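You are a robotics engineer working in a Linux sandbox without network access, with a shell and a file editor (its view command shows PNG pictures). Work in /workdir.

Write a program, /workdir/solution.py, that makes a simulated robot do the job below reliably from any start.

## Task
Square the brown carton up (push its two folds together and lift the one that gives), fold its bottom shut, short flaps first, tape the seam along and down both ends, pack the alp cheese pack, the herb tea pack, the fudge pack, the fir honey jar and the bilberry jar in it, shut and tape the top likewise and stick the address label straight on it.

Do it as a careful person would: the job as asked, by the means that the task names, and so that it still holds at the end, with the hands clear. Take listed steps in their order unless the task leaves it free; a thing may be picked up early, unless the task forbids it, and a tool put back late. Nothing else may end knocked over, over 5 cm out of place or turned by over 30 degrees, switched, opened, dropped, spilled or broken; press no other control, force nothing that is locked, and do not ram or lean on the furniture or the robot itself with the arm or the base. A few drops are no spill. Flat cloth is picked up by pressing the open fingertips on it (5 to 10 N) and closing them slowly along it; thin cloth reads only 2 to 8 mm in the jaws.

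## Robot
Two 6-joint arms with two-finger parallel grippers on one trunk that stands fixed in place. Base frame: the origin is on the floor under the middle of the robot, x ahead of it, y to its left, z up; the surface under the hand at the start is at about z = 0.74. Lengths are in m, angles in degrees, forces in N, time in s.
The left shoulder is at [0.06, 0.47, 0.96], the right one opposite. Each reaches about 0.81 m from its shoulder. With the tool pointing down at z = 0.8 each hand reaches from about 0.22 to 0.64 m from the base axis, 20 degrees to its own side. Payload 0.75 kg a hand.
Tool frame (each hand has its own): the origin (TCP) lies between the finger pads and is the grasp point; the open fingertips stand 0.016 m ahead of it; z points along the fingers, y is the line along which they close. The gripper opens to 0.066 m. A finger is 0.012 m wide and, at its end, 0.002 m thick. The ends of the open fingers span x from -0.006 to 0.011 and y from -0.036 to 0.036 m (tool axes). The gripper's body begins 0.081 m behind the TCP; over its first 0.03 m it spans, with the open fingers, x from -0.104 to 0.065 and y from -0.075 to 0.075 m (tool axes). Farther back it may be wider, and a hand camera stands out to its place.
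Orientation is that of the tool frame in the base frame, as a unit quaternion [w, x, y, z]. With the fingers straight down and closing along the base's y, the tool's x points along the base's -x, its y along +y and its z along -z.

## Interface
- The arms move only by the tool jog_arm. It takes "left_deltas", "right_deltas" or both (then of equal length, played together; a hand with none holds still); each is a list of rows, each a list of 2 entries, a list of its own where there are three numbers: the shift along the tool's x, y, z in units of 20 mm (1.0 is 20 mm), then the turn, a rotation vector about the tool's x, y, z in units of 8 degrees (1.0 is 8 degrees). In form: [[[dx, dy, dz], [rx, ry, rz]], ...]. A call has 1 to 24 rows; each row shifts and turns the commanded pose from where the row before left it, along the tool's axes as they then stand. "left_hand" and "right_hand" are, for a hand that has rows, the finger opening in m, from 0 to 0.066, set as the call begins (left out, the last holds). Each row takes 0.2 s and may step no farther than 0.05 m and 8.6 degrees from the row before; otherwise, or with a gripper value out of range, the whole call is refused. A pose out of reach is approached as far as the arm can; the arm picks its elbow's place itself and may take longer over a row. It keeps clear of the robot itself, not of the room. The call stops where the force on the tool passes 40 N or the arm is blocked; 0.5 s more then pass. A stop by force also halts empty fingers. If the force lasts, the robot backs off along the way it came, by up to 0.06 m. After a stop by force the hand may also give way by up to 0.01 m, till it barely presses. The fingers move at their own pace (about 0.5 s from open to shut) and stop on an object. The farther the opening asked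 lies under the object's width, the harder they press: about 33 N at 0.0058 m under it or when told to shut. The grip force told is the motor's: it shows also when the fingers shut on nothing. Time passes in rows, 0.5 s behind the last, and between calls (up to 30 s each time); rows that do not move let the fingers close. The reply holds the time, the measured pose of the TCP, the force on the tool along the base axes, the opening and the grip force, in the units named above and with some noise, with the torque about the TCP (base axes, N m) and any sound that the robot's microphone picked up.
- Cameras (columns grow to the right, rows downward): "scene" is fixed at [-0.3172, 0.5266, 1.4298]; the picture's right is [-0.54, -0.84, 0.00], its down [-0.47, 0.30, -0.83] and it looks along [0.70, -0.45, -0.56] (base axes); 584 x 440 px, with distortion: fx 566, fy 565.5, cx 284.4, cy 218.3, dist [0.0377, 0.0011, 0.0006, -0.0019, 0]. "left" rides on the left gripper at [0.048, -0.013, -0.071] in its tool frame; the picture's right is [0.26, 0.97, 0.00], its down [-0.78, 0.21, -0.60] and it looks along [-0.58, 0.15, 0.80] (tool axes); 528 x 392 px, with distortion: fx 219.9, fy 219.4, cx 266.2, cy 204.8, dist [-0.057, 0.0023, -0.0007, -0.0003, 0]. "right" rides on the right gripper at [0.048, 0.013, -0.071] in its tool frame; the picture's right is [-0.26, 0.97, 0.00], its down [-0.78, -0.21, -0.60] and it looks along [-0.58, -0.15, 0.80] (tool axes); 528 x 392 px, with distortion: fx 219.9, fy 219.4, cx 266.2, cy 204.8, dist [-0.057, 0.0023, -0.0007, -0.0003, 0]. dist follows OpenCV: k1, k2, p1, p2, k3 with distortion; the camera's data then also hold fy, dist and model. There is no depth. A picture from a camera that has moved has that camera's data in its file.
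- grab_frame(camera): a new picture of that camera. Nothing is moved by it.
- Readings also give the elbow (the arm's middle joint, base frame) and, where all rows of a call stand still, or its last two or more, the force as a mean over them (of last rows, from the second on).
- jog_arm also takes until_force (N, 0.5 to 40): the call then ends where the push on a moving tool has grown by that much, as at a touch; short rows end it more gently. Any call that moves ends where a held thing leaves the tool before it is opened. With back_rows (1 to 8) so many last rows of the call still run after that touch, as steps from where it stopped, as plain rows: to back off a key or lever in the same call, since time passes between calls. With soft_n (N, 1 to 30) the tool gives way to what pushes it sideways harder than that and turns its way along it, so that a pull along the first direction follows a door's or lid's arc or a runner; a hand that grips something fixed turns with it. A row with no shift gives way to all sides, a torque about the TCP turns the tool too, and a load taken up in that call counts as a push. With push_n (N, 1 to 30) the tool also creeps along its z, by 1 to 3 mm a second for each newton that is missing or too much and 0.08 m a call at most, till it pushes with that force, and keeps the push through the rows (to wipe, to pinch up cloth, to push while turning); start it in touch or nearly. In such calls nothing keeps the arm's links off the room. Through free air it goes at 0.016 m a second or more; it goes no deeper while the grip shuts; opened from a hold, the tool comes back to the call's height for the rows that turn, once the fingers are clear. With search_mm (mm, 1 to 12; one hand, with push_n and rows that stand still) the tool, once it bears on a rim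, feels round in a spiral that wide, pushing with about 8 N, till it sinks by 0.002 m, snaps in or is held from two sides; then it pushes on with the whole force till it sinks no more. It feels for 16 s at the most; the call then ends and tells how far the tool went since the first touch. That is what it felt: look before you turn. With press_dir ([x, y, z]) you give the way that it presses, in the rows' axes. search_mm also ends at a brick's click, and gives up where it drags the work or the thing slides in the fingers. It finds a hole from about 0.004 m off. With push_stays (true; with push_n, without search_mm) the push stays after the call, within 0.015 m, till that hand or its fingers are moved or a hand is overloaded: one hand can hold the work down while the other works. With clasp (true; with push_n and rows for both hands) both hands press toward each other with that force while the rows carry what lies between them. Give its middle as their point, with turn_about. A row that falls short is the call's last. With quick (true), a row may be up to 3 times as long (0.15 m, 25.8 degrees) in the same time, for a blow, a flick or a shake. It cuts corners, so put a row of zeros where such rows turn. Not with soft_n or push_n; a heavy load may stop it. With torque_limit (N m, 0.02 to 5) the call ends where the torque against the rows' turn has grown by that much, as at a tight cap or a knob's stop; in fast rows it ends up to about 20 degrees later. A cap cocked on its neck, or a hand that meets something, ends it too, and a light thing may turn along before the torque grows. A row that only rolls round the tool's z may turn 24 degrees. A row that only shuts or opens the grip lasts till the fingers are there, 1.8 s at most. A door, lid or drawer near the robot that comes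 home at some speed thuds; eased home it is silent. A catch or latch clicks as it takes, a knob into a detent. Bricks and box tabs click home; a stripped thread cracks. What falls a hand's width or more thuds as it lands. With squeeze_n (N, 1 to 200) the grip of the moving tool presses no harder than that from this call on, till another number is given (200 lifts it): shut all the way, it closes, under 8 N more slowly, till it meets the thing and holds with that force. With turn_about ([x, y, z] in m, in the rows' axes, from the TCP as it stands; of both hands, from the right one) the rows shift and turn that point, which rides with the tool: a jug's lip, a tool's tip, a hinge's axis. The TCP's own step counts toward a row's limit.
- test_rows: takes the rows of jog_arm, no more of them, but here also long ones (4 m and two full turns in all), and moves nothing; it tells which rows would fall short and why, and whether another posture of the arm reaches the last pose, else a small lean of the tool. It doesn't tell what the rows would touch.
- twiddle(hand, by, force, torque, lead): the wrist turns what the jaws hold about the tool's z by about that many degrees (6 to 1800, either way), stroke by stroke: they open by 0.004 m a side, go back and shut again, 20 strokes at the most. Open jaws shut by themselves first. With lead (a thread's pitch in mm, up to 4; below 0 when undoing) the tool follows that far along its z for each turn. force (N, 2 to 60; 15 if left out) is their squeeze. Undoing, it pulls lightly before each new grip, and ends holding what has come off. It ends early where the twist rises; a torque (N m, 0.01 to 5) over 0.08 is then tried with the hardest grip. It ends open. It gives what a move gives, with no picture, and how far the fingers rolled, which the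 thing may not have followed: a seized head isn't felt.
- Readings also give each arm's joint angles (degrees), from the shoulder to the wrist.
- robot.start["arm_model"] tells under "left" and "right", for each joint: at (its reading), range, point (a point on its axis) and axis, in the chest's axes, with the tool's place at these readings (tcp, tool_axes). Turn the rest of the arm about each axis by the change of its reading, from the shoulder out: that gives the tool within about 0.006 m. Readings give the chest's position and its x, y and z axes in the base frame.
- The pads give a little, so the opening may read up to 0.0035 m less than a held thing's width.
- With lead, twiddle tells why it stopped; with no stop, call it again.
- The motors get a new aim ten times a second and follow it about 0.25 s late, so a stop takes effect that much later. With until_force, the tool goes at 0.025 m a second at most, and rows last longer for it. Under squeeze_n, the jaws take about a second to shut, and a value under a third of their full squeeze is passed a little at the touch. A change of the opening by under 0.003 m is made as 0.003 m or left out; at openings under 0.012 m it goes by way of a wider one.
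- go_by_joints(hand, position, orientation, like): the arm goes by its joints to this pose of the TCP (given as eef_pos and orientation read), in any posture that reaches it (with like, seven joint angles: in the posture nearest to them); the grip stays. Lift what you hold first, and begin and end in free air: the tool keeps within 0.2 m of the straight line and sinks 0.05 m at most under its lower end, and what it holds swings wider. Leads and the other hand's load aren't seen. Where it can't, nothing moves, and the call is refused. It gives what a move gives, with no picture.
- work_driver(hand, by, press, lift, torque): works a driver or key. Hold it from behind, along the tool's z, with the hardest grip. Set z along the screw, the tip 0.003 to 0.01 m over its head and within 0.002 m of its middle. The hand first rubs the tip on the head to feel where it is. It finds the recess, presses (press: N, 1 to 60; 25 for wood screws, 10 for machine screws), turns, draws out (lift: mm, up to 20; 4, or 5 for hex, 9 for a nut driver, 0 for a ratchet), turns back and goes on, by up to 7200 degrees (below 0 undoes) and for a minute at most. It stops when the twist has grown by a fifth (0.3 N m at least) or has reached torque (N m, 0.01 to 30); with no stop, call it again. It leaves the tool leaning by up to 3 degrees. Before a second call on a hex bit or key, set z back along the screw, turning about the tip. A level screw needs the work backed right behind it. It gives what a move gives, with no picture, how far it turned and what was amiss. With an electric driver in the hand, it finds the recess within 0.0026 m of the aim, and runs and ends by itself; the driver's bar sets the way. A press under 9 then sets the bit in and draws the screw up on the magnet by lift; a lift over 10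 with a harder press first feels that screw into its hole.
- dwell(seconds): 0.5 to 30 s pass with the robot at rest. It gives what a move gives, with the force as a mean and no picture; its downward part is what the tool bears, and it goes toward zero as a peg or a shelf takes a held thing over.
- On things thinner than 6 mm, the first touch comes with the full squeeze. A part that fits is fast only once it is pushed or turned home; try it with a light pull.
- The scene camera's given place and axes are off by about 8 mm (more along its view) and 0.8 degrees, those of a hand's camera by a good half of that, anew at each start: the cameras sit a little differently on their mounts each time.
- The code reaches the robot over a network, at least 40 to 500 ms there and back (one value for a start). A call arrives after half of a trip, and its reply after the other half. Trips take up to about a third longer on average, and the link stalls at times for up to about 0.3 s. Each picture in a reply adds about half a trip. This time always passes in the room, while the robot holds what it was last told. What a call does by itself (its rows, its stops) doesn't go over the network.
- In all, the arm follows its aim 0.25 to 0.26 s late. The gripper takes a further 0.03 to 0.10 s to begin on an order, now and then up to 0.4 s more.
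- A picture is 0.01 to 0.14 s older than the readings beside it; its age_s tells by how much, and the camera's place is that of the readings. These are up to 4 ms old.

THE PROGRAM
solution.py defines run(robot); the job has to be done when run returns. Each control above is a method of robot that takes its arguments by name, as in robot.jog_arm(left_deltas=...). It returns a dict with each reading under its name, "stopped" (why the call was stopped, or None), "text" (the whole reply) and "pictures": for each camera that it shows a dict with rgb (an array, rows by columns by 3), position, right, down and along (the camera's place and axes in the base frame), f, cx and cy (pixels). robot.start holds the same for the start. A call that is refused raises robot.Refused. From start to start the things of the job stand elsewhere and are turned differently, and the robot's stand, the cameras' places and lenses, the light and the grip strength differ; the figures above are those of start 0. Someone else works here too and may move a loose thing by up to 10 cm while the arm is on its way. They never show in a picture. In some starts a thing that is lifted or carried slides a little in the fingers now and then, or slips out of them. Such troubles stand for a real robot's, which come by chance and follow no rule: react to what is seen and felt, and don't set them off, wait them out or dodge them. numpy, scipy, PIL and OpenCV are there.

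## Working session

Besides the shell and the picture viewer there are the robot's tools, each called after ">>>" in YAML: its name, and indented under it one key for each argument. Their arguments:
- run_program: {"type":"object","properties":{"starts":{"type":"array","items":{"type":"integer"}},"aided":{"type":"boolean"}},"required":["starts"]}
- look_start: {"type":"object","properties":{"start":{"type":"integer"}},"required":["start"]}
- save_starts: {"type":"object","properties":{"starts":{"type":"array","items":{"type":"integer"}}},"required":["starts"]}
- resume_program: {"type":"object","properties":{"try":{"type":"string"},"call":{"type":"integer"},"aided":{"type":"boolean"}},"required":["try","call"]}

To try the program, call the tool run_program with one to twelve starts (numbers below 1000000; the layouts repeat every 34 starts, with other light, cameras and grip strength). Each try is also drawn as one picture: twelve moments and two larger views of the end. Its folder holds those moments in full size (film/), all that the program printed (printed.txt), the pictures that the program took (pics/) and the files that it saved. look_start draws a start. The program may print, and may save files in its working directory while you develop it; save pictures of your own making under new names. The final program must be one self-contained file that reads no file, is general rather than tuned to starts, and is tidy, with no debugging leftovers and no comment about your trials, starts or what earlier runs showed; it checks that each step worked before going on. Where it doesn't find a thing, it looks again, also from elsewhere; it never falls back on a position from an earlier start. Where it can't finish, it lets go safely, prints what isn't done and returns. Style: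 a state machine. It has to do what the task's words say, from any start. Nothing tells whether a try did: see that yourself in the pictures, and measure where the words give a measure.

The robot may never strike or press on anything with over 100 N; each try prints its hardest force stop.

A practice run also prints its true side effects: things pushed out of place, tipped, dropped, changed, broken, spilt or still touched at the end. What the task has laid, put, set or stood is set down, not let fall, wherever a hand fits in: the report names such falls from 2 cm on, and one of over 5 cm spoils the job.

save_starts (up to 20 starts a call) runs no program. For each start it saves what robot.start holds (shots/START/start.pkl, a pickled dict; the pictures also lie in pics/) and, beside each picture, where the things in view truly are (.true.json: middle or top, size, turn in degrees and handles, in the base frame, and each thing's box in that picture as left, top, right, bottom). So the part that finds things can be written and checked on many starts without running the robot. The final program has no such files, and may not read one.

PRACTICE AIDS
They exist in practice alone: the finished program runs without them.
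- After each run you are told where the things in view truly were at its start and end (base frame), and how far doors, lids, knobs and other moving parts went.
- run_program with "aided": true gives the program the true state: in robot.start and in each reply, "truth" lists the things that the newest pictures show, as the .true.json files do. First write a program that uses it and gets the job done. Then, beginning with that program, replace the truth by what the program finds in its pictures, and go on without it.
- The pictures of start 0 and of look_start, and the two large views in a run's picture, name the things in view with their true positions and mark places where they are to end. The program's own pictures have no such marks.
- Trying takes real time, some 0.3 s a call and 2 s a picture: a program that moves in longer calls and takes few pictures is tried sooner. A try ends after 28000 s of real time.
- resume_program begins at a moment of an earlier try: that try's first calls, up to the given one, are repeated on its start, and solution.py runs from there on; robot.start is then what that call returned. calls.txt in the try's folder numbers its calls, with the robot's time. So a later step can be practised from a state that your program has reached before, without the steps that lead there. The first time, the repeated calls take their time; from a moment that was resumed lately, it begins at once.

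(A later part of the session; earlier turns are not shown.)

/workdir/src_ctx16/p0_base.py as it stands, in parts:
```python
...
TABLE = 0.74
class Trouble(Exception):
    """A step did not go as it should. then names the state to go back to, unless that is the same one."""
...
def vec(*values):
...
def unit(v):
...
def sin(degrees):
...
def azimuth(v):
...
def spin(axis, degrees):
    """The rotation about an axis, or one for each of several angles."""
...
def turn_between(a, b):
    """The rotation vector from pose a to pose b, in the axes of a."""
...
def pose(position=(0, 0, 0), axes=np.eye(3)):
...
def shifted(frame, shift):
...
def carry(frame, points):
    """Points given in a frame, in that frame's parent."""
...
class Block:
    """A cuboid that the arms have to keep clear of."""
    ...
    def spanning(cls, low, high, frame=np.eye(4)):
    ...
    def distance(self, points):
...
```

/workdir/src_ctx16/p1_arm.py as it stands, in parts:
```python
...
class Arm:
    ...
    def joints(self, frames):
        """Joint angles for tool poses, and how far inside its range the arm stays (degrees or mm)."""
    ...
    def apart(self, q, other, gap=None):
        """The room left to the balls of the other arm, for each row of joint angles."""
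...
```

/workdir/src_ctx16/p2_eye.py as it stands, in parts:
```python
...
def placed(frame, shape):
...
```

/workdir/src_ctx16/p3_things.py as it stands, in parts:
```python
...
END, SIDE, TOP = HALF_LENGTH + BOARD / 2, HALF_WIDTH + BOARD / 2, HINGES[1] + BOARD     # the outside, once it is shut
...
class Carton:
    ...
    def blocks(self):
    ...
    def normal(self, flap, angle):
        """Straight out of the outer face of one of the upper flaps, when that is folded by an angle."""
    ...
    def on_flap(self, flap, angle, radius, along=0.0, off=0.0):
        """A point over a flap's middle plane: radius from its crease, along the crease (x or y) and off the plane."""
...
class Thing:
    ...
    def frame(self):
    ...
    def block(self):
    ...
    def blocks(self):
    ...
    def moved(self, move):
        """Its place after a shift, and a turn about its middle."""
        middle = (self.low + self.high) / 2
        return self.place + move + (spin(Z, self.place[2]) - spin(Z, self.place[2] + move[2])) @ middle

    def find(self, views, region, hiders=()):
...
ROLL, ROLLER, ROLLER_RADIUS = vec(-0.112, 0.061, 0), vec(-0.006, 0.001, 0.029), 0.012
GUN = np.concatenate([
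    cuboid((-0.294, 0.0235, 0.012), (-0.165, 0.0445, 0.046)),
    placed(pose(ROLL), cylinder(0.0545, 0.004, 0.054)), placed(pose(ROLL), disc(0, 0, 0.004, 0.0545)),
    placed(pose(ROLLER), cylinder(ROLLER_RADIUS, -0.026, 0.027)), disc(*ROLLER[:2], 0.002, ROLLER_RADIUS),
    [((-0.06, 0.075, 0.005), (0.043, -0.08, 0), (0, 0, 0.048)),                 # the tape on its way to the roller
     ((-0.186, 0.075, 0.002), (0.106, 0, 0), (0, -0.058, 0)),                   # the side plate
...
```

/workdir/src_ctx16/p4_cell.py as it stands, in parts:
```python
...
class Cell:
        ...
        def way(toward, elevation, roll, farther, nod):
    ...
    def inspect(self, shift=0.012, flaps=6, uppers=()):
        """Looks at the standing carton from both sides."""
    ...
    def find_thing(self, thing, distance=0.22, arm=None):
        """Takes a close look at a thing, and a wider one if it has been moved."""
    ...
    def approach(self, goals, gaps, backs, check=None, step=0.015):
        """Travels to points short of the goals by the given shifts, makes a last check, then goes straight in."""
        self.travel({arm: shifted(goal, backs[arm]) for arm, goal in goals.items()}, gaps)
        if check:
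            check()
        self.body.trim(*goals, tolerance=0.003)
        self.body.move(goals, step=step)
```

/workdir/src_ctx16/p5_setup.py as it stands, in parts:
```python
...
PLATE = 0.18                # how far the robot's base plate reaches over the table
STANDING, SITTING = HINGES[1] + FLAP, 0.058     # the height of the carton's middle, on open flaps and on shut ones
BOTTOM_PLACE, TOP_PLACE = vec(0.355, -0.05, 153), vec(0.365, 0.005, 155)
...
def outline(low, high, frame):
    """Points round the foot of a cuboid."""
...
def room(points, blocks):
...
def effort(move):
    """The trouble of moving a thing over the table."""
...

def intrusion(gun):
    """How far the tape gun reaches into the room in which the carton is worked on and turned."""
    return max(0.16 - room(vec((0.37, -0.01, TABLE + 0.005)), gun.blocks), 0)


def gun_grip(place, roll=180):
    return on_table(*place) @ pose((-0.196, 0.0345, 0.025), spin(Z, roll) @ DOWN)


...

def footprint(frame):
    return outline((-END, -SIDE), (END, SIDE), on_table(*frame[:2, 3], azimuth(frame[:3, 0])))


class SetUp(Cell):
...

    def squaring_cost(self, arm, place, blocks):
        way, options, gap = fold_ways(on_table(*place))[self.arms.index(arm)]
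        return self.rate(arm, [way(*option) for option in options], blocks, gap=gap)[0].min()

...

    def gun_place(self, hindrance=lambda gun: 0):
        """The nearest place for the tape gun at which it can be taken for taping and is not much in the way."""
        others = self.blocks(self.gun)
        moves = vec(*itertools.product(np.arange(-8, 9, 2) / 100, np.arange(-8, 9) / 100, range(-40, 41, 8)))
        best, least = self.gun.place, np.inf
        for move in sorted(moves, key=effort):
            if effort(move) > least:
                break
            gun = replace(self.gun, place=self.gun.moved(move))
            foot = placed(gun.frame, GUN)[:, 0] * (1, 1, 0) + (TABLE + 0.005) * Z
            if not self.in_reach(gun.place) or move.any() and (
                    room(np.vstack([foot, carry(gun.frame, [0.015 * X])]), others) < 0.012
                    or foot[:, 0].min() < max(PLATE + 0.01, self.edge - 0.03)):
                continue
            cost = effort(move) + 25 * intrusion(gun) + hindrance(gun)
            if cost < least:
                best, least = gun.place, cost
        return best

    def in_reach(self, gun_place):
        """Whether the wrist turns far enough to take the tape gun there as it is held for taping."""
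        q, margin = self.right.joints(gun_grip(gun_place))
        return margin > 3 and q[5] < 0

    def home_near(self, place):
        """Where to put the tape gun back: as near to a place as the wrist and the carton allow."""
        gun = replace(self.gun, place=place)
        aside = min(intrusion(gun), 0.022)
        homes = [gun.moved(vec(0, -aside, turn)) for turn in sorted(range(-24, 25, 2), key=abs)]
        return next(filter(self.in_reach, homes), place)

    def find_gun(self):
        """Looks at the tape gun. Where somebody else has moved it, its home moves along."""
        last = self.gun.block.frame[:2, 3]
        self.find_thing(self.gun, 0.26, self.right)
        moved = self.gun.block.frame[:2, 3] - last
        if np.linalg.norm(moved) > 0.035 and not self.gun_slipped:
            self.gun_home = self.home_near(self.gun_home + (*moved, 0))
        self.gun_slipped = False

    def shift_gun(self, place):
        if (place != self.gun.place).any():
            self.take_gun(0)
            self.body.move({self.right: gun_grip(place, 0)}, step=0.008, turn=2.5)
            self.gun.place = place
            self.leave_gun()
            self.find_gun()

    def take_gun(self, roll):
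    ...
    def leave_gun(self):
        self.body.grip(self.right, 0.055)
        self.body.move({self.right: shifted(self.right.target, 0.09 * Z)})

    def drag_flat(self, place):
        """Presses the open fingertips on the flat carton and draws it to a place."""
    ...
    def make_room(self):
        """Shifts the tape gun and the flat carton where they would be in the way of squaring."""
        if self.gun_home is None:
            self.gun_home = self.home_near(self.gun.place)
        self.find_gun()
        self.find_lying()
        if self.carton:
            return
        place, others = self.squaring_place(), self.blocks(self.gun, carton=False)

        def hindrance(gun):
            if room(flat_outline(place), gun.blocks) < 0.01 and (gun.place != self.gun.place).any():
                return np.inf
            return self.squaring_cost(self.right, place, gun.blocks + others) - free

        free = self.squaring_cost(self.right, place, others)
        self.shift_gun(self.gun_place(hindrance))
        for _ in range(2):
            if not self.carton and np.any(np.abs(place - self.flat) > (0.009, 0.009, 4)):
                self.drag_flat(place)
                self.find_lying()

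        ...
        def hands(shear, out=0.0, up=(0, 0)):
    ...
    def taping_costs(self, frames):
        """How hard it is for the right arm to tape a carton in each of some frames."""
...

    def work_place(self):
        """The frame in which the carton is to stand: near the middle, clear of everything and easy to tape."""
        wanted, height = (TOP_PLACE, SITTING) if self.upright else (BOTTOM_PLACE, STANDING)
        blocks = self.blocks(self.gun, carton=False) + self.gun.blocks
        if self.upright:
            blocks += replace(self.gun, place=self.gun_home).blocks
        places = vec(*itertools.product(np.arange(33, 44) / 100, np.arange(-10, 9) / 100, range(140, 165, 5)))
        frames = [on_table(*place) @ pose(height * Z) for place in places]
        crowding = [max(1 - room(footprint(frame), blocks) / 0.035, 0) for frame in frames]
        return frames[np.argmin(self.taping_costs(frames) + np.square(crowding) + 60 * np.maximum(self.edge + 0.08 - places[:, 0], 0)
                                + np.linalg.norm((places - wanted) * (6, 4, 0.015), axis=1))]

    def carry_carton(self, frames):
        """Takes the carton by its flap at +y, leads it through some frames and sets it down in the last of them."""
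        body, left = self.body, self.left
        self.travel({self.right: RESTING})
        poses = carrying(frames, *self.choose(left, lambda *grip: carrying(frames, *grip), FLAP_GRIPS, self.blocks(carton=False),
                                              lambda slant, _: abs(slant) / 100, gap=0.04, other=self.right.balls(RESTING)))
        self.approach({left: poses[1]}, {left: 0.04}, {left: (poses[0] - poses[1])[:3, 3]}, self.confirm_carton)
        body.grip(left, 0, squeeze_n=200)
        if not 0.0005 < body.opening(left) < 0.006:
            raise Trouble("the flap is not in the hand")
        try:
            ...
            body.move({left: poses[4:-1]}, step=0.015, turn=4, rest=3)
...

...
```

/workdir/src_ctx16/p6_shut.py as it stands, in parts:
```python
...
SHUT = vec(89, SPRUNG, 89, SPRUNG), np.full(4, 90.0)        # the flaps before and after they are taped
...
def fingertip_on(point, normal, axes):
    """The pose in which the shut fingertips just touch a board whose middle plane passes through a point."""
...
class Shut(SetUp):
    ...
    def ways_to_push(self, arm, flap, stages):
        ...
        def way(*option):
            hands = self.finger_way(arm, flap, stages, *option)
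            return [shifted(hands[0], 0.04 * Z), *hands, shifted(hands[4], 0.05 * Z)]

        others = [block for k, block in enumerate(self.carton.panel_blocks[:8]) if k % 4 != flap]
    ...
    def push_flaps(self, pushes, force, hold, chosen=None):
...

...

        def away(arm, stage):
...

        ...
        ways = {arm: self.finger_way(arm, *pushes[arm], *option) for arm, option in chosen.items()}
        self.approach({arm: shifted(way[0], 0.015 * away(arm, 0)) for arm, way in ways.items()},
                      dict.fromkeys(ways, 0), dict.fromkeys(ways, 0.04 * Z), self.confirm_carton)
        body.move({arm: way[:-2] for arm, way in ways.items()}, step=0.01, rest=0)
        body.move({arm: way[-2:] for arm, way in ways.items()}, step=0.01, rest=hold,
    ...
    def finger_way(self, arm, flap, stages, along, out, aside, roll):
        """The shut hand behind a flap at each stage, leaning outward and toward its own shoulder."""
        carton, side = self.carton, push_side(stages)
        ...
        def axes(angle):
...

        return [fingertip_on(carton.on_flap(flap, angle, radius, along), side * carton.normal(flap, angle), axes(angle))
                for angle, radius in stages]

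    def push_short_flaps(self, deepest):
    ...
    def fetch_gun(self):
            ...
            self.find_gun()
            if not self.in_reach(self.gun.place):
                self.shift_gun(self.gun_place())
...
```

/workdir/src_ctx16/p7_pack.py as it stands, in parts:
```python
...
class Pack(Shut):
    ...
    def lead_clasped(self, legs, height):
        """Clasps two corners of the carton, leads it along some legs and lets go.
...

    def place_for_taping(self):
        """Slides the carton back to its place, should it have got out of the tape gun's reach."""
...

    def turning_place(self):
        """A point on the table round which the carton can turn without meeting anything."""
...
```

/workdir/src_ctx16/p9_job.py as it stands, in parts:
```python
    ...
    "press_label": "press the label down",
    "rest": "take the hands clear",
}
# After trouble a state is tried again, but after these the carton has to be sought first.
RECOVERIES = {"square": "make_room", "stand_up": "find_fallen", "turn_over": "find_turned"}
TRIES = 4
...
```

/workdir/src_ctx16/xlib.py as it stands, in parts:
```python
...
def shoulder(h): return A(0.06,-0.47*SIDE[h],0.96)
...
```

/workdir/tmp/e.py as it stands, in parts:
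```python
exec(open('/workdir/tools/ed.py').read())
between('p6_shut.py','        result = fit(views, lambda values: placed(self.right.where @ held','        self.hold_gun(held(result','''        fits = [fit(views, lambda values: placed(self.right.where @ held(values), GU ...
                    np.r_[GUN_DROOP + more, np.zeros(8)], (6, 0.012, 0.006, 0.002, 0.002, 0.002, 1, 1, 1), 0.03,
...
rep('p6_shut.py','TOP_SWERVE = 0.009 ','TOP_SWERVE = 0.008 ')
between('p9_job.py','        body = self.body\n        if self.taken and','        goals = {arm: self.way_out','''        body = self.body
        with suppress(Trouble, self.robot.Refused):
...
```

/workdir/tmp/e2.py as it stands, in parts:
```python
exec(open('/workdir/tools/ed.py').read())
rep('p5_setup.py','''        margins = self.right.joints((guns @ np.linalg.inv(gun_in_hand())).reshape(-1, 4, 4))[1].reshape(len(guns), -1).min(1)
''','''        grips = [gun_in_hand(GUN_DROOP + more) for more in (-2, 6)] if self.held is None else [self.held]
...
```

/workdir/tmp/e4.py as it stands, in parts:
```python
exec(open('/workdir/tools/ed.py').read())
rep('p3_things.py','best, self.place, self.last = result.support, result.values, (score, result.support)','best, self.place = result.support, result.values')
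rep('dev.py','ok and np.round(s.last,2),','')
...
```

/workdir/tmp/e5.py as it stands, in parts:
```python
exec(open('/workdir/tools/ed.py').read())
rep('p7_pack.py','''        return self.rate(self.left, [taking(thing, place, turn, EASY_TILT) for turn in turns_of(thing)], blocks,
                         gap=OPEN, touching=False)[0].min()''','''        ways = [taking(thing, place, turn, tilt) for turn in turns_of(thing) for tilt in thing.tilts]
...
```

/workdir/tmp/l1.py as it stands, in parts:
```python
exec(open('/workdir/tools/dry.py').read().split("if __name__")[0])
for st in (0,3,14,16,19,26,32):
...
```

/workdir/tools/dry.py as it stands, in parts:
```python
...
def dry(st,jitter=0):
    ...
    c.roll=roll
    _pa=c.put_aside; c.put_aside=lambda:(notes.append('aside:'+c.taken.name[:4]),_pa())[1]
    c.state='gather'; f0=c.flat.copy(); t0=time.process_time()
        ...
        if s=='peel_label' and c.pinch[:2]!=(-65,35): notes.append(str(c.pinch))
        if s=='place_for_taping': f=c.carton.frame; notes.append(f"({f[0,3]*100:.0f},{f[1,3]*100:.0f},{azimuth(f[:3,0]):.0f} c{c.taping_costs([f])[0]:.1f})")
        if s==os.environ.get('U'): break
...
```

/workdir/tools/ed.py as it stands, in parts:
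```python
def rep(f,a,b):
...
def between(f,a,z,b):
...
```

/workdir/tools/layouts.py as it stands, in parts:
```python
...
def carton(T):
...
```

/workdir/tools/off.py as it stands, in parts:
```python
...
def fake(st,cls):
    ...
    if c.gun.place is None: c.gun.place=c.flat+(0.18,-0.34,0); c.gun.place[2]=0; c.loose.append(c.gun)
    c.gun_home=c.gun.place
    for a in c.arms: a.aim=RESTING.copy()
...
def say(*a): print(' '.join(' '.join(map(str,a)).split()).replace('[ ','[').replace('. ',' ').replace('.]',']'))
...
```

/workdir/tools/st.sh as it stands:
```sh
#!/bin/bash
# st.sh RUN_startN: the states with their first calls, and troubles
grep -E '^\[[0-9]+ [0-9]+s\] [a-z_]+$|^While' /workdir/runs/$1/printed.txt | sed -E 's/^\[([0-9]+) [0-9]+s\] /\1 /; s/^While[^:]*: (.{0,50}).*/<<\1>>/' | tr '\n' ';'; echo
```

```bash
cd /workdir; cat > tmp/e1.py <<'EOF'
exec(open('/workdir/tools/ed.py').read())
between('p5_setup.py','def intrusion(gun):','def gun_grip(','''def crowding(outlines, blocks):
    """For each of some outlines, a cost that grows as it comes close to any of some blocks."""
    return 3 * np.maximum(1 - np.min([block.distance(outlines).min(-1) for block in blocks], 0) / 0.03, 0) ** 2


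def gun_room(gun):
    """The room that the lying tape gun takes up, with that of the hand that takes it."""
    return gun.blocks + [Block.spanning((-0.225, -0.044, 0), (-0.125, 0.113, 0.2), gun.frame)]


''')
between('p5_setup.py','def footprint(frame):','    def squaring_cost','''def footprints(frames):
    """Points round the foot of the standing carton, for each of some frames."""
    frames = np.array(frames)
    points = outline((-END, -SIDE), (END, SIDE), np.eye(4)) @ np.swapaxes(frames[:, :3, :3], 1, 2) + frames[:, None, :3, 3]
    return points * (1, 1, 0) + (TABLE + 0.005) * Z


class SetUp(Cell):
    """The steps that turn the flat carton into a box that stands with its bottom up."""

    gun_home = None         # the tape gun where it belongs
    gun_slipped = False     # whether it has fallen from the hand since it was last seen
    upright = False         # whether the carton has been turned over onto its taped bottom

''')
between('p5_setup.py','    def gun_place(self','    def shift_gun','''    def gun_place(self, hindrance=lambda gun: 0):
        """The nearest place for the tape gun at which it can be taken for taping and is not much in the way."""
        others, (frames, costs) = self.blocks(self.gun), self.work_places()
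        outlines, turning = footprints(frames), vec((max(0.37, self.edge + 0.08), -0.01, TABLE + 0.005))
        moves = vec(*itertools.product(np.arange(-8, 9, 2) / 100, np.arange(-8, 9) / 100, range(-40, 41, 8)))
        best, least = self.gun.place, np.inf
        for move in sorted(moves, key=effort):
            if effort(move) > least:
                break
            gun = self.gun.moved(move)
            foot = placed(gun.frame, GUN)[:, 0] * (1, 1, 0) + (TABLE + 0.005) * Z
            if not self.in_reach(gun) or move.any() and (
                    room(np.vstack([foot, carry(gun.frame, [0.015 * X])]), others) < 0.012
                    or foot[:, 0].min() < max(PLATE + 0.01, self.edge - 0.03)):
                continue
            cost = effort(move) + 25 * max(0.16 - room(turning, gun.blocks), 0)
            if cost < least:
                cost += hindrance(gun) + 2 * np.min(costs + crowding(outlines, gun_room(gun)))
            if cost < least:
                best, least = gun.place, cost
        return best

    def in_reach(self, gun):
        """Whether the wrist turns far enough to take the tape gun as it is held for taping."""
        q, margin = self.right.joints(gun_grip(gun.place))
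        return margin > 3 and q[5] < 0

    def homes(self):
        """The tape gun at places close enough to where it belongs, each with a cost."""
        others = self.blocks(self.gun, carton=False)
        for move in vec(*itertools.product((0, 0.014), (0, -0.012, -0.024, 0.012), range(-24, 25, 4))):
            gun = self.gun_home.moved(move)
            if room(carry(gun.frame, [0.015 * X, ROLL + 0.055 * Y]) * (1, 1, 0) + TABLE * Z, others) > 0.01 or not move.any():
                yield gun, 0.4 * np.sum((move / (0.024, 0.024, 24)) ** 2)

    def find_gun(self):
        """Looks at the tape gun. Where somebody else has moved it, its home moves along."""
        last = self.gun.block.frame[:2, 3]
        self.find_thing(self.gun, 0.26, self.right)
        moved = self.gun.block.frame[:2, 3] - last
        if np.linalg.norm(moved) > 0.035 and not self.gun_slipped:
            self.gun_home = self.gun_home.moved(vec(*moved, 0))
        self.gun_slipped = False

''')
rep('p5_setup.py','''            self.leave_gun()
            self.find_gun()
''','''            self.leave_gun()
''')
rep('p5_setup.py','''        self.body.move({self.right: shifted(self.right.target, 0.09 * Z)})
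''','''        self.body.move({self.right: shifted(self.right.target, 0.09 * Z)})
        self.find_thing(self.gun, 0.26, self.right)
''')
rep('p5_setup.py','''        if self.gun_home is None:
            self.gun_home = self.home_near(self.gun.place)
''','''        self.gun_home = self.gun_home or self.gun.moved(np.zeros(3))
''')
between('p5_setup.py','    def work_place(self):','    def carry_carton','''    def standing_costs(self, frames):
        """How bad some frames are for the carton to stand in, the tape gun's place apart."""
        return (crowding(footprints(frames), self.blocks(self.gun, carton=False))
                + np.maximum((self.edge + 0.09 - np.array(frames)[:, 0, 3]) / 0.025, 0) ** 2)

    def work_places(self):
        """Frames in which the carton stands near the middle and is easy to tape, and how much worse each is than the best."""
        wanted, height = (TOP_PLACE, SITTING) if self.upright else (BOTTOM_PLACE, STANDING)
        places = vec(*itertools.product(np.arange(33, 44) / 100, np.arange(-10, 9) / 100, range(140, 165, 5)))
        frames = pose(np.c_[places[:, :2], np.full(len(places), TABLE + height)], spin(Z, places[:, 2]))
        costs = self.taping_costs(frames) + self.standing_costs(frames) + np.linalg.norm((places - wanted) * (6, 4, 0.015), axis=1)
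        costs -= costs.min()
        return frames[costs < 3], costs[costs < 3]

    def work_place(self):
        """The frame in which the carton is to be worked on. It leaves room to take the tape gun and to put it back."""
        frames, costs = self.work_places()
        outlines = footprints(frames)
        if self.upright:
            costs += np.min([cost + crowding(outlines, gun_room(gun)) for gun, cost in self.homes()], 0).clip(0, 1.5)
        return frames[np.argmin(costs + crowding(outlines, gun_room(self.gun)))]

''')
rep('p3_things.py','''        """Its place after a shift, and a turn about its middle."""
        middle = (self.low + self.high) / 2
        return self.place + move + (spin(Z, self.place[2]) - spin(Z, self.place[2] + move[2])) @ middle
''','''        """The thing after a shift, and a turn about its middle."""
        swing = spin(Z, self.place[2]) - spin(Z, self.place[2] + move[2])
        return replace(self, place=self.place + move + swing @ (self.low + self.high) / 2)
''')
rep('p6_shut.py','if not self.in_reach(self.gun.place):','if not self.in_reach(self.gun):')
rep('p6_shut.py','''        if self.upright:
            self.gun.place = self.gun_home
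        right, arc''','''        if self.upright:
            foot = footprints([self.carton.frame])
            homes = [(cost + crowding(foot, gun_room(gun))[0], gun.place) for gun, cost in self.homes() if self.in_reach(gun)]
            self.gun.place = min(homes + [(1.5, self.gun.place)], key=lambda home: home[0])[1]
        right, arc''')
# splayed flaps
rep('p6_shut.py','''            hands = self.finger_way(arm, flap, stages, *option)
            return [shifted(hands[0], 0.04 * Z), *hands, shifted(hands[4], 0.05 * Z)]
''','''            start, *hands = self.finger_way(arm, flap, stages, *option)
            return [shifted(start, 0.04 * Z), *hands, shifted(hands[4], 0.05 * Z)]
''')
rep('p6_shut.py','''        self.approach({arm: shifted(way[0], 0.015 * away(arm, 0)) for arm, way in ways.items()},
                      dict.fromkeys(ways, 0), dict.fromkeys(ways, 0.04 * Z), self.confirm_carton)
''','''        self.approach({arm: way.pop(0) for arm, way in ways.items()}, dict.fromkeys(ways, 0), dict.fromkeys(ways, 0.04 * Z),
                      self.confirm_carton)
''')
rep('p6_shut.py','''        """The shut hand behind a flap at each stage, leaning outward and toward its own shoulder."""''',
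'''        """The shut hand clear of a flap's edge, then behind the flap at each stage. It leans outward and toward its shoulder."""''')
rep('p6_shut.py','''        return [fingertip_on(carton.on_flap(flap, angle, radius, along), side * carton.normal(flap, angle), axes(angle))
                for angle, radius in stages]
''','''        hands = [fingertip_on(carton.on_flap(flap, angle, radius, along), side * carton.normal(flap, angle), axes(angle))
                 for angle, radius in stages]
        first = stages[0][0]
        return [shifted(hands[0], 0.015 * side * carton.normal(flap, first) + 0.022 * max(-side * sin(first), 0) * outward), *hands]
''')
between('p7_pack.py','    def place_for_taping','    def turning_place','''    def slide(self, goal):
        """Slides the standing carton to another frame."""
        start = self.carton.frame
        frames = between(shifted(start, 0.004 * Z), shifted(goal, 0.004 * Z), np.linspace(0, 1, 5))
        self.lead_clasped([[(start, -1)] + [(frame, -1) for frame in frames] + [(shifted(goal, -0.003 * Z), -1)]], 0.015)
        self.carton.frame = goal
        self.inspect(0.02, (1, 6, 1, 6))

    def bring_back(self):
        """After a mishap, slides the carton back if it has been pushed far, and names the state to go on with."""
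        if self.attempt < 2:
            self.inspect(0.03, 8)
            start, goal = self.carton.frame, self.work_place()
            if np.linalg.norm((start - goal)[:2, 3]) > 0.045 or abs(turn_between(start, goal)[2]) > 25:
                self.slide(goal)
        return self.task

    def place_for_taping(self):
        """Slides the carton back to its place, should it have got out of the tape gun's reach, or too close to something."""
        self.inspect(0.02, (1, 6, 1, 6), SHUT)
        frames = self.carton.frame, self.work_place()
        now, there = self.taping_costs(frames) + self.standing_costs(frames) + crowding(footprints(frames), gun_room(self.gun))
        say('place costs', round(now, 2), round(there, 2))
        if now > max(0.7, there + 0.3) and self.attempt < 3:
            self.slide(frames[1])

    def tidy_gun(self):
        """Brings the tape gun back to where it belongs if it lies too far off, and first makes room for it."""
        for _ in range(3):
            off = np.linalg.inv(self.gun_home.block.frame) @ self.gun.block.frame
            say('gun off', off[:2, 3], azimuth(off[:3, 0]))
            if np.linalg.norm(off[:2, 3]) < 0.04 and abs(azimuth(off[:3, 0])) < 26:
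                return
            self.find_gun()
            start = self.carton.frame
            shifts = vec(*itertools.product(np.arange(-2, 7) / 100, np.arange(0, 13) / 100, [0]))
            frames = [shifted(start, shift) for shift in shifts]
            outlines, costs = footprints(frames), self.standing_costs(frames) + [effort(shift) for shift in shifts]
            gun, costs = min(((gun, costs + cost + crowding(outlines, gun_room(gun))) for gun, cost in self.homes()),
                             key=lambda home: home[1].min())
            if shifts[costs.argmin()].any():
                self.slide(frames[costs.argmin()])
            self.shift_gun(gun.place)
        raise Trouble("the tape gun does not stay where it is put")

''')
rep('p9_job.py','''    "rest": "take''','''    "tidy_gun": "leave the tape gun where it belongs",
    "rest": "take''')
rep('p9_job.py','''RECOVERIES = {"square": "make_room", "stand_up": "find_fallen", "turn_over": "find_turned"}''',
'''RECOVERIES = {"square": "make_room", "stand_up": "find_fallen", "turn_over": "find_turned",
              "fold_short_flaps": "bring_back", "fold_long_flaps": "bring_back"}''')
rep('p4_cell.py','''        self.body.move(goals, step=step)''','''        self.body.move({arm: [shifted(goal, min(0.012 / np.linalg.norm(backs[arm]), 0.5) * backs[arm])] for arm, goal in goals.items()},
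                       step=step, rest=0)
        self.body.move(goals, step=min(step, 0.005))''')
EOF
python3 tmp/e1.py; sed -i 's/    c.gun_home=c.gun.place/    c.gun_home=None/' tools/off.py; sed -n 215,380p src/p1_arm.py
```

```text
                chain = np.vstack([grown[-1], meeting[::-1]])
                return shortened(chain[::-1] if k % 2 else chain)
    return None


class Body:
    """Moves the two arms and keeps their readings."""

    def __init__(self, robot):
        self.robot = robot
        self.left, self.right = self.arms = Arm("left"), Arm("right")
        self.sounds = []
        self.note(robot.start)
        for arm in self.arms:
            self.adopt(arm)

    def other(self, arm):
        return self.right if arm is self.left else self.left

    def note(self, reply):
        self.reply = reply
        if reply.get("heard"):
            self.sounds.append(str(reply["heard"]))
        for arm in self.arms:
            w, x, y, z = reply[arm.name + "_orientation"]
            frame = pose(reply[arm.name + "_eef_pos"], Rotation.from_quat([x, y, z, w]).as_matrix())
            arm.read = arm.joints(frame)[0]

    @staticmethod
    def adopt(arm):
        """Takes the measured pose as the commanded one, as the robot does after a stop."""
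        arm.sent, arm.aim = arm.read.copy(), arm.read + arm.offsets
        arm.drift, arm.push = np.zeros(6), np.zeros(3)

    def opening(self, arm):
        return self.reply[arm.name + "_finger_gap"]

    def force(self, arm):
        return vec(*self.reply[arm.name + "_contact_force"])

    def play(self, tracks, rest=1, push=None, gaps=None, **options):
        """Follows rows of joint angles, leading the soft joints by their friction and by the push wanted."""
        count = len(next(iter(tracks.values())))
        states = {}
        for arm, track in tracks.items():
            force = vec(*(push or {}).get(arm, arm.push))
            aim, drift, rows = arm.aim, arm.drift, [np.r_[arm.sent, arm.aim, arm.drift, arm.push]]
            for k, q in enumerate(track, 1):
                now = arm.push + (force - arm.push) * k / count
                drift, aim = np.clip(drift + (q - aim) / 0.15, -1, 1), q
                rows.append(np.r_[q - arm.offsets + JOINT_FRICTION * drift + arm.give(q, now + arm.weight * Z), q, drift, now])
            states[arm] = np.array(rows)
        parts = np.ones(count)
        for arm, rows in states.items():
            frames = arm.tool(rows[:, :6])
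            parts = np.maximum.reduce([parts, np.linalg.norm(np.diff(frames[:, :3, 3], axis=0), axis=1) / 0.042,
                                       np.linalg.norm(turn_between(frames[:-1], frames[1:]), axis=1) / 7.8])
        marks = np.r_[0, np.concatenate([k + np.arange(1, n + 1) / n for k, n in enumerate(np.ceil(parts))]),
                      [count] * rest]
        for arm, rows in states.items():
            states[arm] = np.column_stack([np.interp(marks, np.arange(count + 1), column) for column in rows.T])
        for arm, gap in (gaps or {}).items():
            options[arm.name + "_hand"] = arm.gap = float(gap)
        for first in range(0, len(marks) - 1, 24):
            self.send({arm: rows[first:first + 25] for arm, rows in states.items()}, options)

    def send(self, states, options):
        deltas = {}
        for arm, rows in states.items():
            frames = arm.tool(rows[:, :6])
            shifts = np.einsum("nij,ni->nj", frames[:-1, :3, :3], np.diff(frames[:, :3, 3], axis=0))
            turns = turn_between(frames[:-1], frames[1:])
            deltas[arm.name + "_deltas"] = np.stack([shifts / 0.02, turns / 8], 1).tolist()
            arm.sent, arm.aim, arm.drift, arm.push = np.split(rows[-1], [6, 12, 18])
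        self.note(self.robot.jog_arm(**deltas, **options))
        short = any("out of reach" in key for key in self.reply)
        if short or self.reply["stopped"]:
            for arm in states:
                self.adopt(arm)
                arm.shunned += [arm.aim] if short else []
            raise Trouble("a pose was out of reach" if short else f"the arm stopped: {self.reply['stopped']}")

    def move(self, ways, step=0.025, turn=6.0, rows=1, **options):
        """Goes in straight lines through one or more tool poses for each arm, the arms in step."""
        ways = {arm: np.concatenate([[arm.target], np.reshape(way, (-1, 4, 4))]) for arm, way in ways.items()}
        counts = rows
        for way in ways.values():
            counts = np.maximum(counts, np.maximum(np.linalg.norm(np.diff(way[:, :3, 3], axis=0), axis=1) / step,
                                                   np.linalg.norm(turn_between(way[:-1], way[1:]), axis=1) / turn))
        counts = np.ceil(counts - 1e-6)
        tracks = {}
        for arm, way in ways.items():
            frames = np.concatenate([between(a, b, np.arange(1, n + 1) / n) for a, b, n in zip(way, way[1:], counts)])
            tracks[arm], margins = arm.joints(frames)
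            jumps = np.abs(np.diff(np.vstack([arm.aim, tracks[arm]]), axis=0))
            if margins.min() < min(-3, arm.joints(way[0])[1] - 1) or jumps.max() > 60:
                raise Trouble(f"the {arm.name} arm can't follow its way")
        self.play(tracks, **options)

    def stay(self, *arms, **options):
        self.move({arm: arm.target for arm in arms}, **options)

    def grip(self, arm, gap, **options):
        self.stay(arm, gaps={arm: gap}, rest=4, **options)

    def feel(self, directions, limit, stride=0.004):
        """Moves hands on till each meets something, and leaves them just touching. Tells how far each went."""
        def resistance(arm):
            return (1500 * (arm.target - arm.where)[:3, 3] - self.force(arm)) @ directions[arm]

        starts = {arm: arm.target for arm in directions}
        idle = {arm: np.clip(resistance(arm), 0, 7) for arm in directions}
        for _ in range(int(limit / stride) + 3):
            free = [arm for arm in directions if resistance(arm) < idle[arm] + 12]
            if not free:
                break
            self.move({arm: shifted(arm.target, stride * directions[arm]) for arm in free})
        else:
            raise Trouble("a hand did not meet what it felt for")
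        gone = {arm: ((arm.where - starts[arm])[:3, 3] @ way) * way for arm, way in directions.items()}
        self.move({arm: shifted(starts[arm], gone[arm]) for arm in directions}, rest=0)
        return gone

    def settle(self, *arms):
        """In free air, learns how far each arm sags under its command, to make up for it from now on."""
        for arm in arms:
            arm.sent = arm.sent + 0.7 * np.clip(arm.read + arm.offsets - arm.aim, -3, 3)

    def trim(self, *arms, tolerance=0.0015):
        """In free air, moves the hands on till they are measured where they were told to go."""
        for _ in range(2):
            goals = {arm: arm.target for arm in arms if np.linalg.norm(
                carry(arm.where, arm.push_point) - carry(arm.target, arm.push_point)) > tolerance}
            for arm in goals:
                error = np.clip(arm.read + arm.offsets - arm.aim, -4, 4)
                arm.aim, arm.sent = arm.aim + error, arm.sent + error
            if goals:
                self.move(goals, rest=1)

    def travel(self, goals, blocks, gaps=None):
        """Takes the arms to tool poses (or joint angles) by routes that keep clear of the blocks and each other."""
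        goals = {arm: goal if goal.ndim == 1 else arm.joints(goal)[0] for arm, goal in goals.items()}
        gaps = gaps or {}
        if any(arm.joints(arm.tool(q))[1] < -3 or q[2] < 16 for arm, q in goals.items()):
            raise Trouble("a goal is out of reach")
        for order in itertools.permutations(goals):
            routes, standing = {}, {arm: arm.aim for arm in self.arms}
            for arm in order:
                other = self.other(arm)
                route = find_route(arm, goals[arm], blocks, other.balls(standing[other]), gaps.get(arm))
                if route is None:
                    break
                routes[arm], standing[arm] = route, goals[arm]
            else:
                break
        else:
            raise Trouble("no clear route")
        lines = {arm: joint_line(route, 0.035) for arm, route in routes.items()}
        count = max(map(len, lines.values()))
        even = {arm: line[np.minimum(np.arange(count), len(line) - 1)] for arm, line in lines.items()}
        together = len(even) == 1 or self.left.apart(even[self.left], self.right.balls(even[self.right])).min() > 0.025
        for batch in [even] if together else [{arm: line} for arm, line in lines.items()]:
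            self.play({arm: line[1:] for arm, line in batch.items()}, rest=2,
                      push={arm: np.zeros(3) for arm in batch}, gaps={arm: gaps[arm] for arm in batch if arm in gaps})
            self.settle(*batch)
```

```bash
cd /workdir; cat > tmp/e2.py <<'EOF'
exec(open('/workdir/tools/ed.py').read())
between('p4_cell.py','''        self.body.move({arm: [shifted(goal, min(0.012''',None,'''        self.body.move({arm: [shifted(goal, short * unit(backs[arm])) for short in (0.012, 0.006, 0.002, 0)]
                        for arm, goal in goals.items()}, step=step)
''')
EOF
python3 tmp/e2.py; tail -12 src/p4_cell.py; grep -n "self.approach" src/p8_label.py
python3 - <<'EOF'
s=open('/workdir/tools/dry.py').read()
s=s.replace("""c{c.taping_costs([f])[0]:.1f})")""","""c{c.taping_costs([f])[0]:.1f} s{c.standing_costs([f])[0]:.1f} g{crowding(footprints([f]),gun_room(c.gun))[0]:.1f})")
        if s in('make_room','return_gun','tidy_gun') and (s!='return_gun' or c.upright):
            off=np.linalg.inv(c.gun_home.block.frame)@c.gun.block.frame; t=f"gun{np.linalg.norm(off[:2,3])*100:.1f}/{azimuth(off[:3,0]):.0f}"
            if t!='gun0.0/0' and t!='gun0.0/-0' and (s!='tidy_gun' or t!=lastg): notes.append(s[0]+t)
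            lastg=t""")
s=s.replace("_pa=c.put_aside;","_sl=c.slide; c.slide=lambda g:(notes.append('slide'),_sl(g))[1]\n    _pa=c.put_aside;")
open('/workdir/tools/dry.py','w').write(s)
EOF
bash tools/mk.sh j; J=0 bash tools/dryall.sh 19 20 0 2 6 31
```

```text
    def confirm_thing(self, thing):
        self.confirm(thing.name, placed(thing.frame, thing.shape), thing.outline, thing)

    def approach(self, goals, gaps, backs, check=None, step=0.015):
        """Travels to points short of the goals by the given shifts, makes a last check, then goes straight in."""
        self.travel({arm: shifted(goal, backs[arm]) for arm, goal in goals.items()}, gaps)
        if check:
            check()
        self.body.trim(*goals, tolerance=0.003)
        self.body.move({arm: [shifted(goal, short * unit(backs[arm])) for short in (0.012, 0.006, 0.002, 0)]
                        for arm, goal in goals.items()}, step=step)
50:        self.approach({right: poses[0]}, {right: 0.03}, {right: 0.06 * Z}, lambda: self.confirm_thing(label))
64:        self.approach({self.right: shifted(self.pinched_at, 0.005 * Z)}, {}, {self.right: 0.1 * Z}, step=0.008)
134:        self.approach({right: shifted(dabs[0], 0.012 * Z)}, {right: 0.015}, {right: 0.05 * Z}, self.confirm_carton)
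0 40s drag[  4  -4 -24.] mgun4.5/-8 (35,-5,155 c0.0 s0.0 g0.0) (37,-1,155 c0.0 s0.0 g0.0) rgun0.0/-4
2 34s drag[2 0 8.] mgun5.0/0 (39,-6,150 c0.0 s0.0 g0.0) (39,-1,155 c0.0 s0.0 g0.0) (65, 35, 0)
6 34s drag[  2   0 -16.] (39,-7,150 c0.0 s0.0 g0.0) (39,-1,155 c0.0 s0.0 g0.0)
19 36s mgun8.9/-8 (40,-8,150 c0.1 s0.6 g0.1) (42,-4,150 c0.0 s0.0 g0.0) rgun8.9/-8 (65, 35, 0) slide tgun1.2/8
20 42s mgun8.2/-8 (33,-3,160 c0.1 s0.0 g0.1) (37,-1,155 c0.0 s0.0 g0.0) rgun8.2/-8 slide tgun1.2/-4
31 41s aside:fudg drag[ 2 -3  8.] mgun5.0/-8 (37,-6,150 c0.0 s0.0 g0.0) (38,-1,155 c0.0 s0.0 g0.0)
```

```bash
cd /workdir; bash tools/st.sh 073_start2; grep -n "" runs/073_start2/printed.txt | cut -c1-220 | sed -n 1,75p
```

```text
0 survey;37 gather;37 make_room;72 square;<<the arm stopped: stopped in row 4 (left hand): the>>;90 make_room;97 square;<<the arm stopped: stopped in row 4 (left hand): the>>;113 make_room;120 square;<<the arm stopped: stopped in row 4 (left hand): the>>;136 make_room;143 square;175 true_up;<<the walls have sunk back.>>;183 make_room;190 square;<<the arm stopped: stopped in row 4 (left hand): the>>;203 give_up;204 end;
1:[0 0s] survey
2:[37 58s] gather
3:[37 58s] make_room
4:[40 73s] thing tape gun [0.62 -0.251 12.575] ([0.46, -0.234, 0.769], 12.0)
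5:[44 76s] flat [0.41 0.042 11.078] 0.7
6:[44 76s] box [0.411 0.043 0.745] az 101 sh 2 [-0 -1 0 1] sup 0.93 | true [0.405 0.04 0.747] az 101 up 0.65 bW178 lW2 rW2
7:[44 76s] box [0.411 0.043 0.745] az 101 sh 2 [-0 -1 0 1] sup 0.92 | true [0.405 0.04 0.747] az 101 up 0.65 bW178 lW2 rW2
8:[48 84s] confirm tape gun [-0 0] 0.81 510
9:[56 97s] thing tape gun [0.616 -0.309 4.306] ([0.459, -0.27, 0.769], 4.0)
10:[60 101s] confirm carton [-0.001 -0.003] 0.74 186
11:[72 116s] flat [0.428 0.044 18.12 ] 0.81
12:[72 116s] square
13:[72 116s] dict_values([(0, 35, 20, 0), (0.018, -15, -20, 0)])
14:[76 122s] confirm carton [-0.001 -0.001] 0.82 273
15:[82 131s] table [0 0 -0.001] [0 0 0]
16:While trying to square the carton up: the arm stopped: stopped in row 4 (left hand): the force on the tool passed its limit at 44 N (the readings are from after the stop); the commanded pose is now the measured one.
17:[86 137s] TROUBLE [('square', 1657), ('<genexpr>', 1657), ('gives', 1632)]
18:[90 144s] make_room
19:[93 146s] thing tape gun [0.616 -0.31 4.455] ([0.459, -0.27, 0.769], 4.0)
20:[97 149s] flat [0.427 0.045 17.889] 0.8
21:[97 149s] square
22:[97 149s] dict_values([(0, 35, 20, 0), (0.018, -15, -20, 0)])
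23:[101 153s] confirm carton [-0.001 -0.001] 0.82 271
24:[106 160s] table [0 0 -0.001] [0 0 -0]
25:While trying to square the carton up: the arm stopped: stopped in row 4 (left hand): the force on the tool passed its limit at 42 N (the readings are from after the stop); the commanded pose is now the measured one.
26:[109 165s] TROUBLE [('square', 1657), ('<genexpr>', 1657), ('gives', 1632)]
27:[113 172s] make_room
28:[116 174s] thing tape gun [0.616 -0.31 4.561] ([0.459, -0.27, 0.769], 4.0)
29:[120 177s] flat [0.427 0.045 17.94 ] 0.81
30:[120 177s] square
31:[120 177s] dict_values([(0, 35, 20, 0), (0.018, -15, -20, 0)])
32:[124 181s] confirm carton [-0.001 -0.001] 0.83 276
33:[129 189s] table [0 0 -0.001] [0 0 -0]
34:While trying to square the carton up: the arm stopped: stopped in row 4 (left hand): the force on the tool passed its limit at 43 N (the readings are from after the stop); the commanded pose is now the measured one.
35:[132 194s] TROUBLE [('square', 1657), ('<genexpr>', 1657), ('gives', 1632)]
36:[136 200s] make_room
37:[139 202s] thing tape gun [0.616 -0.31 4.539] ([0.459, -0.27, 0.769], 4.0)
38:[143 205s] flat [0.428 0.045 17.931] 0.8
39:[143 205s] square
40:[143 205s] dict_values([(0, 35, 20, 0), (0.018, -15, -20, 0)])
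41:[147 209s] confirm carton [-0.001 -0.001] 0.82 278
42:[153 218s] table [0 0 -0] [0 0 0]
43:[158 226s] ahead 0.0022167892678219775 -0.004770872902821418 [0.51 -0.116 0.758]
44:[162 233s] lag -0.002 33.6
45:[168 241s] press 6 [6.1 0.7 8.3]
46:[169 243s] press 9 [4.1 0.2 9.5]
47:[175 270s] true_up
48:[179 272s] box [0.366 0.127 0.828] az 105 sh 92 [0 -0 -0 0] sup 0.38 | true [0.38 0.142 0.772] az 104 up -0.12 bW146 lW34 rW34
49:[179 272s] box [0.368 0.127 0.828] az 105 sh 92 [1 -0 -0 0] sup 0.39 | true [0.38 0.142 0.772] az 104 up -0.12 bW146 lW34 rW34
50:[179 272s] flat [0.411 0.199 25.316] 0.17
51:[179 272s] box [0.438 0.13 0.759] az 105 sh 12 [0 0 0 0] sup 0.46 | true [0.38 0.142 0.772] az 104 up -0.12 bW146 lW34 rW34
52:[179 272s] box [0.436 0.132 0.76 ] az 105 sh 12 [0 1 0 0] sup 0.45 | true [0.38 0.142 0.772] az 104 up -0.12 bW146 lW34 rW34
53:[179 272s] box [0.405 0.156 0.778] az 105 sh 24 [0 -0 0 0] sup 0.54 | true [0.38 0.142 0.772] az 104 up -0.12 bW146 lW34 rW34
54:[179 272s] box [0.401 0.158 0.781] az 105 sh 27 [0 -0 0 0] sup 0.59 | true [0.38 0.142 0.772] az 104 up -0.12 bW146 lW34 rW34
55:[179 272s] box [0.383 0.161 0.794] az 104 sh 37 [0 0 0 0] sup 0.68 | true [0.38 0.142 0.772] az 104 up -0.12 bW146 lW34 rW34
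56:[179 272s] box [0.385 0.166 0.791] az 105 sh 35 [0 0 0 -0] sup 0.88 | true [0.38 0.142 0.772] az 104 up -0.12 bW146 lW34 rW34
57:While trying to make its walls stay square: the walls have sunk back.
58:[179 272s] TROUBLE [('true_up', 1688)]
59:[183 281s] make_room
60:[186 284s] thing tape gun [0.616 -0.31 4.518] ([0.459, -0.27, 0.769], 4.0)
61:[190 289s] box [0.385 0.166 0.791] az 105 sh 34 [0 0 0 -0] sup 0.89 | true [0.38 0.142 0.772] az 104 up -0.12 bW146 lW34 rW34
62:[190 289s] box [0.385 0.166 0.791] az 105 sh 34 [1 0 0 -0] sup 0.89 | true [0.38 0.142 0.772] az 104 up -0.12 bW146 lW34 rW34
63:[190 289s] square
64:[190 289s] dict_values([(-0.025, 35, 0, 180), (-0.018, 0, -20, 0)])
65:[194 296s] confirm carton [-0 -0.001] 0.72 252
66:While trying to square the carton up: the arm stopped: stopped in row 4 (left hand): the force on the tool passed its limit at 46 N (the readings are from after the stop); the commanded pose is now the measured one.
67:[199 304s] TROUBLE [('square', 1656), ('touch', 1620), ('move', 435)]
68:[203 310s] give_up
69:Giving up at the carton's bottom, with 0 of 5 goods packed. Not done: square the carton up, and all that follows it.
70:[204 316s] end
71:calls 204 real 448s cpu 28s
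72:                                                                                                                                                                                                                         
```

```bash
cd /workdir; python3 tools/calls.py 073_start2 76 87 left; python3 tools/calls.py 073_start2 153 170 left,right | cut -c1-230;  python3 tools/calls.py 073_start2 194 200 left; cat tools/calls.py | head -30
```

```text
77 124 l [0.329 0.287 0.813] F[0 0 2] g0 ([0.396, 0.124, 0.742], -72.0, 0) bW178 lW2  
78 126 l [0.333 0.286 0.817] F[ 2 -1 -2] g0 ([0.396, 0.124, 0.742], -72.0, 0) bW178 lW2  
79 128 l [0.359 0.255 0.76 ] F[-3  2  2] g0 ([0.396, 0.124, 0.742], -72.0, 0) bW178 lW2  
80 129 l [0.36  0.254 0.755] F[-2  1  3] g0 ([0.396, 0.124, 0.742], -72.0, 0) bW178 lW2  
81 130 l [0.36  0.253 0.755] F[-15  14  24] g0 ([0.396, 0.124, 0.742], -72.0, 0) bW178 lW2  
82 131 l [0.359 0.253 0.756] F[ 0  0 -2] g0 ([0.396, 0.124, 0.742], -72.0, 0) bW178 lW2  
83 133 l [0.357 0.26  0.755] F[ 2 -2 -3] g0 ([0.396, 0.124, 0.742], -72.0, 0) bW178 lW2  
84 134 l [0.359 0.257 0.757] F[-3  2  1] g0 ([0.396, 0.124, 0.742], -72.0, 0) bW178 lW2  
85 136 l [0.359 0.255 0.755] F[-11  10  16] g0 ([0.396, 0.124, 0.742], -72.0, 0) bW178 lW2  
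86 137 l [0.362 0.253 0.758] F[0 0 0] g0 ([0.397, 0.125, 0.742], -72.0, 0) bW178 lW2 stopped in row 4 (left hand): the force on the tool passed its limit at 44 N (the readings are from after the stop); the commanded pose is now the measured one 
87 139 l [0.363 0.251 0.76 ] F[ 0 -2  7] g14 ([0.397, 0.125, 0.742], -72.0, 0) bW178 lW2  
153 218 l [0.362 0.253 0.758] F[ 2 -1 -4] g0 r [ 0.504 -0.122  0.764] F[ 2  1 -1] g66 ([0.397, 0.125, 0.742], -72.0, 0) bW178 lW2  
154 220 l [0.356 0.26  0.757] F[ 2 -2 -4] g0 r [ 0.502 -0.129  0.769] F[ 5  4 -2] g66 ([0.397, 0.125, 0.742], -72.0, 0) bW178 lW2  
155 221 l [0.359 0.257 0.758] F[-2  2  1] g0 r [ 0.506 -0.126  0.774] F[-5 -3  0] g66 ([0.397, 0.125, 0.742], -72.0, 0) bW178 lW2  
156 223 l [0.36  0.253 0.756] F[-2  2  2] g0 r [ 0.505 -0.122  0.775] F[-4 -4  2] g66 ([0.397, 0.125, 0.742], -72.0, 0) bW178 lW2  
157 224 l [0.362 0.249 0.756] F[-6  5  2] g0 r [ 0.504 -0.119  0.773] F[-4 -6  2] g66 ([0.397, 0.125, 0.742], -72.0, 0) bW178 lW2  
158 226 l [0.364 0.246 0.757] F[-7 12  4] g0 r [ 0.506 -0.121  0.773] F[ -1 -15   2] g66 ([0.399, 0.123, 0.743], -72.0, 0) bW178 lW2  
159 227 l [0.367 0.243 0.759] F[-7 14  2] g0 r [ 0.504 -0.126  0.775] F[10 -8 -3] g66 ([0.401, 0.119, 0.745], -73.0, 0) bW178 lW2  
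160 229 l [0.378 0.231 0.769] F[-12  27   2] g0 r [ 0.514 -0.139  0.776] F[  9 -26  -3] g66 ([0.411, 0.107, 0.749], -73.0, 3) bW174 lW6  
161 231 l [0.378 0.228 0.77 ] F[-10  21   0] g0 r [ 0.521 -0.134  0.815] F[  9 -20   1] g66 ([0.414, 0.104, 0.749], -72.0, 4) bW160 lW20  
162 233 l [0.373 0.236 0.763] F[-2  9  0] g0 r [ 0.505 -0.11   0.859] F[  6 -11   3] g66 ([0.408, 0.112, 0.746], -72.0, 2) bW146 lW34  
163 234 l [0.365 0.242 0.759] F[-1  5  0] g0 r [ 0.494 -0.088  0.887] F[ 6 -3  3] g66 ([0.4, 0.117, 0.744], -72.0, 1) bW136 lW44  
164 235 l [0.363 0.243 0.762] F[ 2  2 -6] g0 r [ 0.486 -0.065  0.911] F[ 1 -5  1] g66 ([0.399, 0.118, 0.745], -72.0, 2) bW124 lW56  
165 237 l [0.373 0.22  0.769] F[-4  8  0] g0 r [ 0.48  -0.063  0.929] F[ 5 -1  4] g66 ([0.407, 0.093, 0.749], -73.0, 3) bW110 lW70  
166 238 l [0.381 0.189 0.77 ] F[-4  6  2] g0 r [ 0.481 -0.072  0.939] F[5 0 2] g66 ([0.415, 0.062, 0.749], -73.0, 4) bW101 lW79  
167 239 l [0.391 0.156 0.77 ] F[-5  5  0] g0 r [ 0.483 -0.077  0.944] F[6 2 4] g66 ([0.425, 0.03, 0.75], -73.0, 4) bW90 lW90  
168 241 l [0.392 0.157 0.769] F[-2  1  0] g0 r [ 0.484 -0.081  0.944] F[6 1 8] g65 ([0.425, 0.029, 0.748], -73.0, 3) bW92 lW88  
169 243 l [0.392 0.157 0.769] F[-1  0 -1] g0 r [ 0.484 -0.083  0.944] F[ 4  0 10] g65 ([0.425, 0.029, 0.748], -73.0, 3) bW93 lW87  
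170 246 l [0.379 0.187 0.819] F[ 3 -3 -4] g0 r [ 0.484 -0.083  0.943] F[ 3  0 10] g65 ([0.425, 0.029, 0.742], -73.0, 0) bW96 lW84  
195 298 l [0.296 0.403 0.817] F[ 4  0 -4] g0 ([0.362, 0.232, 0.742], -75.0, 0) bW146 lW34 rW34  
196 300 l [0.309 0.365 0.759] F[-2  0  3] g0 ([0.362, 0.232, 0.742], -75.0, 0) bW146 lW34 rW34  
197 301 l [0.309 0.372 0.755] F[ 2 -2  2] g0 ([0.362, 0.232, 0.742], -75.0, 0) bW146 lW34 rW34  
198 303 l [0.309 0.372 0.755] F[-9 15 20] g0 ([0.362, 0.232, 0.742], -75.0, 0) bW146 lW34 rW34  
199 304 l [0.31  0.37  0.757] F[1 0 0] g0 ([0.362, 0.232, 0.742], -75.0, 0) bW146 lW34 rW34 stopped in row 4 (left hand): the force on the tool passed its limit at 46 N (the readings are from after the stop); the commanded pose is now the measured one 
200 306 l [0.311 0.367 0.759] F[ 0 -7 10] g13 ([0.362, 0.232, 0.742], -75.0, 0) bW146 lW34 rW34  
"""calls.py run first last : readings and truth per call"""
import sys,pickle,numpy as np
np.set_printoptions(precision=3,suppress=True,linewidth=250)
L=pickle.load(open(f'/workdir/runs/{sys.argv[1]}/log.pkl','rb')); a,b=int(sys.argv[2]),int(sys.argv[3]); hs=sys.argv[4].split(',') if len(sys.argv)>4 else ('left','right')
for e in L:
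    if a<=e['n']<=b:
        T={t['name'][13:]:t for t in e['truth'] or [] if t['name'].startswith('brown carton')}
        s=' '.join(f"{k[0]}{k.split()[1][0].upper()}{t['now']:.0f}" for k,t in sorted(T.items()) if 'now' in t and abs(t['now'])>1.5)
        c=T.get('')
        print(e['n'],f"{e['t']:.0f}",*[f"{h[0]} {np.array(e[h]['pos'])} F{np.round(e[h]['F']).astype(int)} g{e[h]['gap']*1000:.0f}" for h in hs],c and (c['centre'],c.get('yaw'),c.get('tilt')) or '',s,e['stopped'] or '',e['heard'] or '')
```

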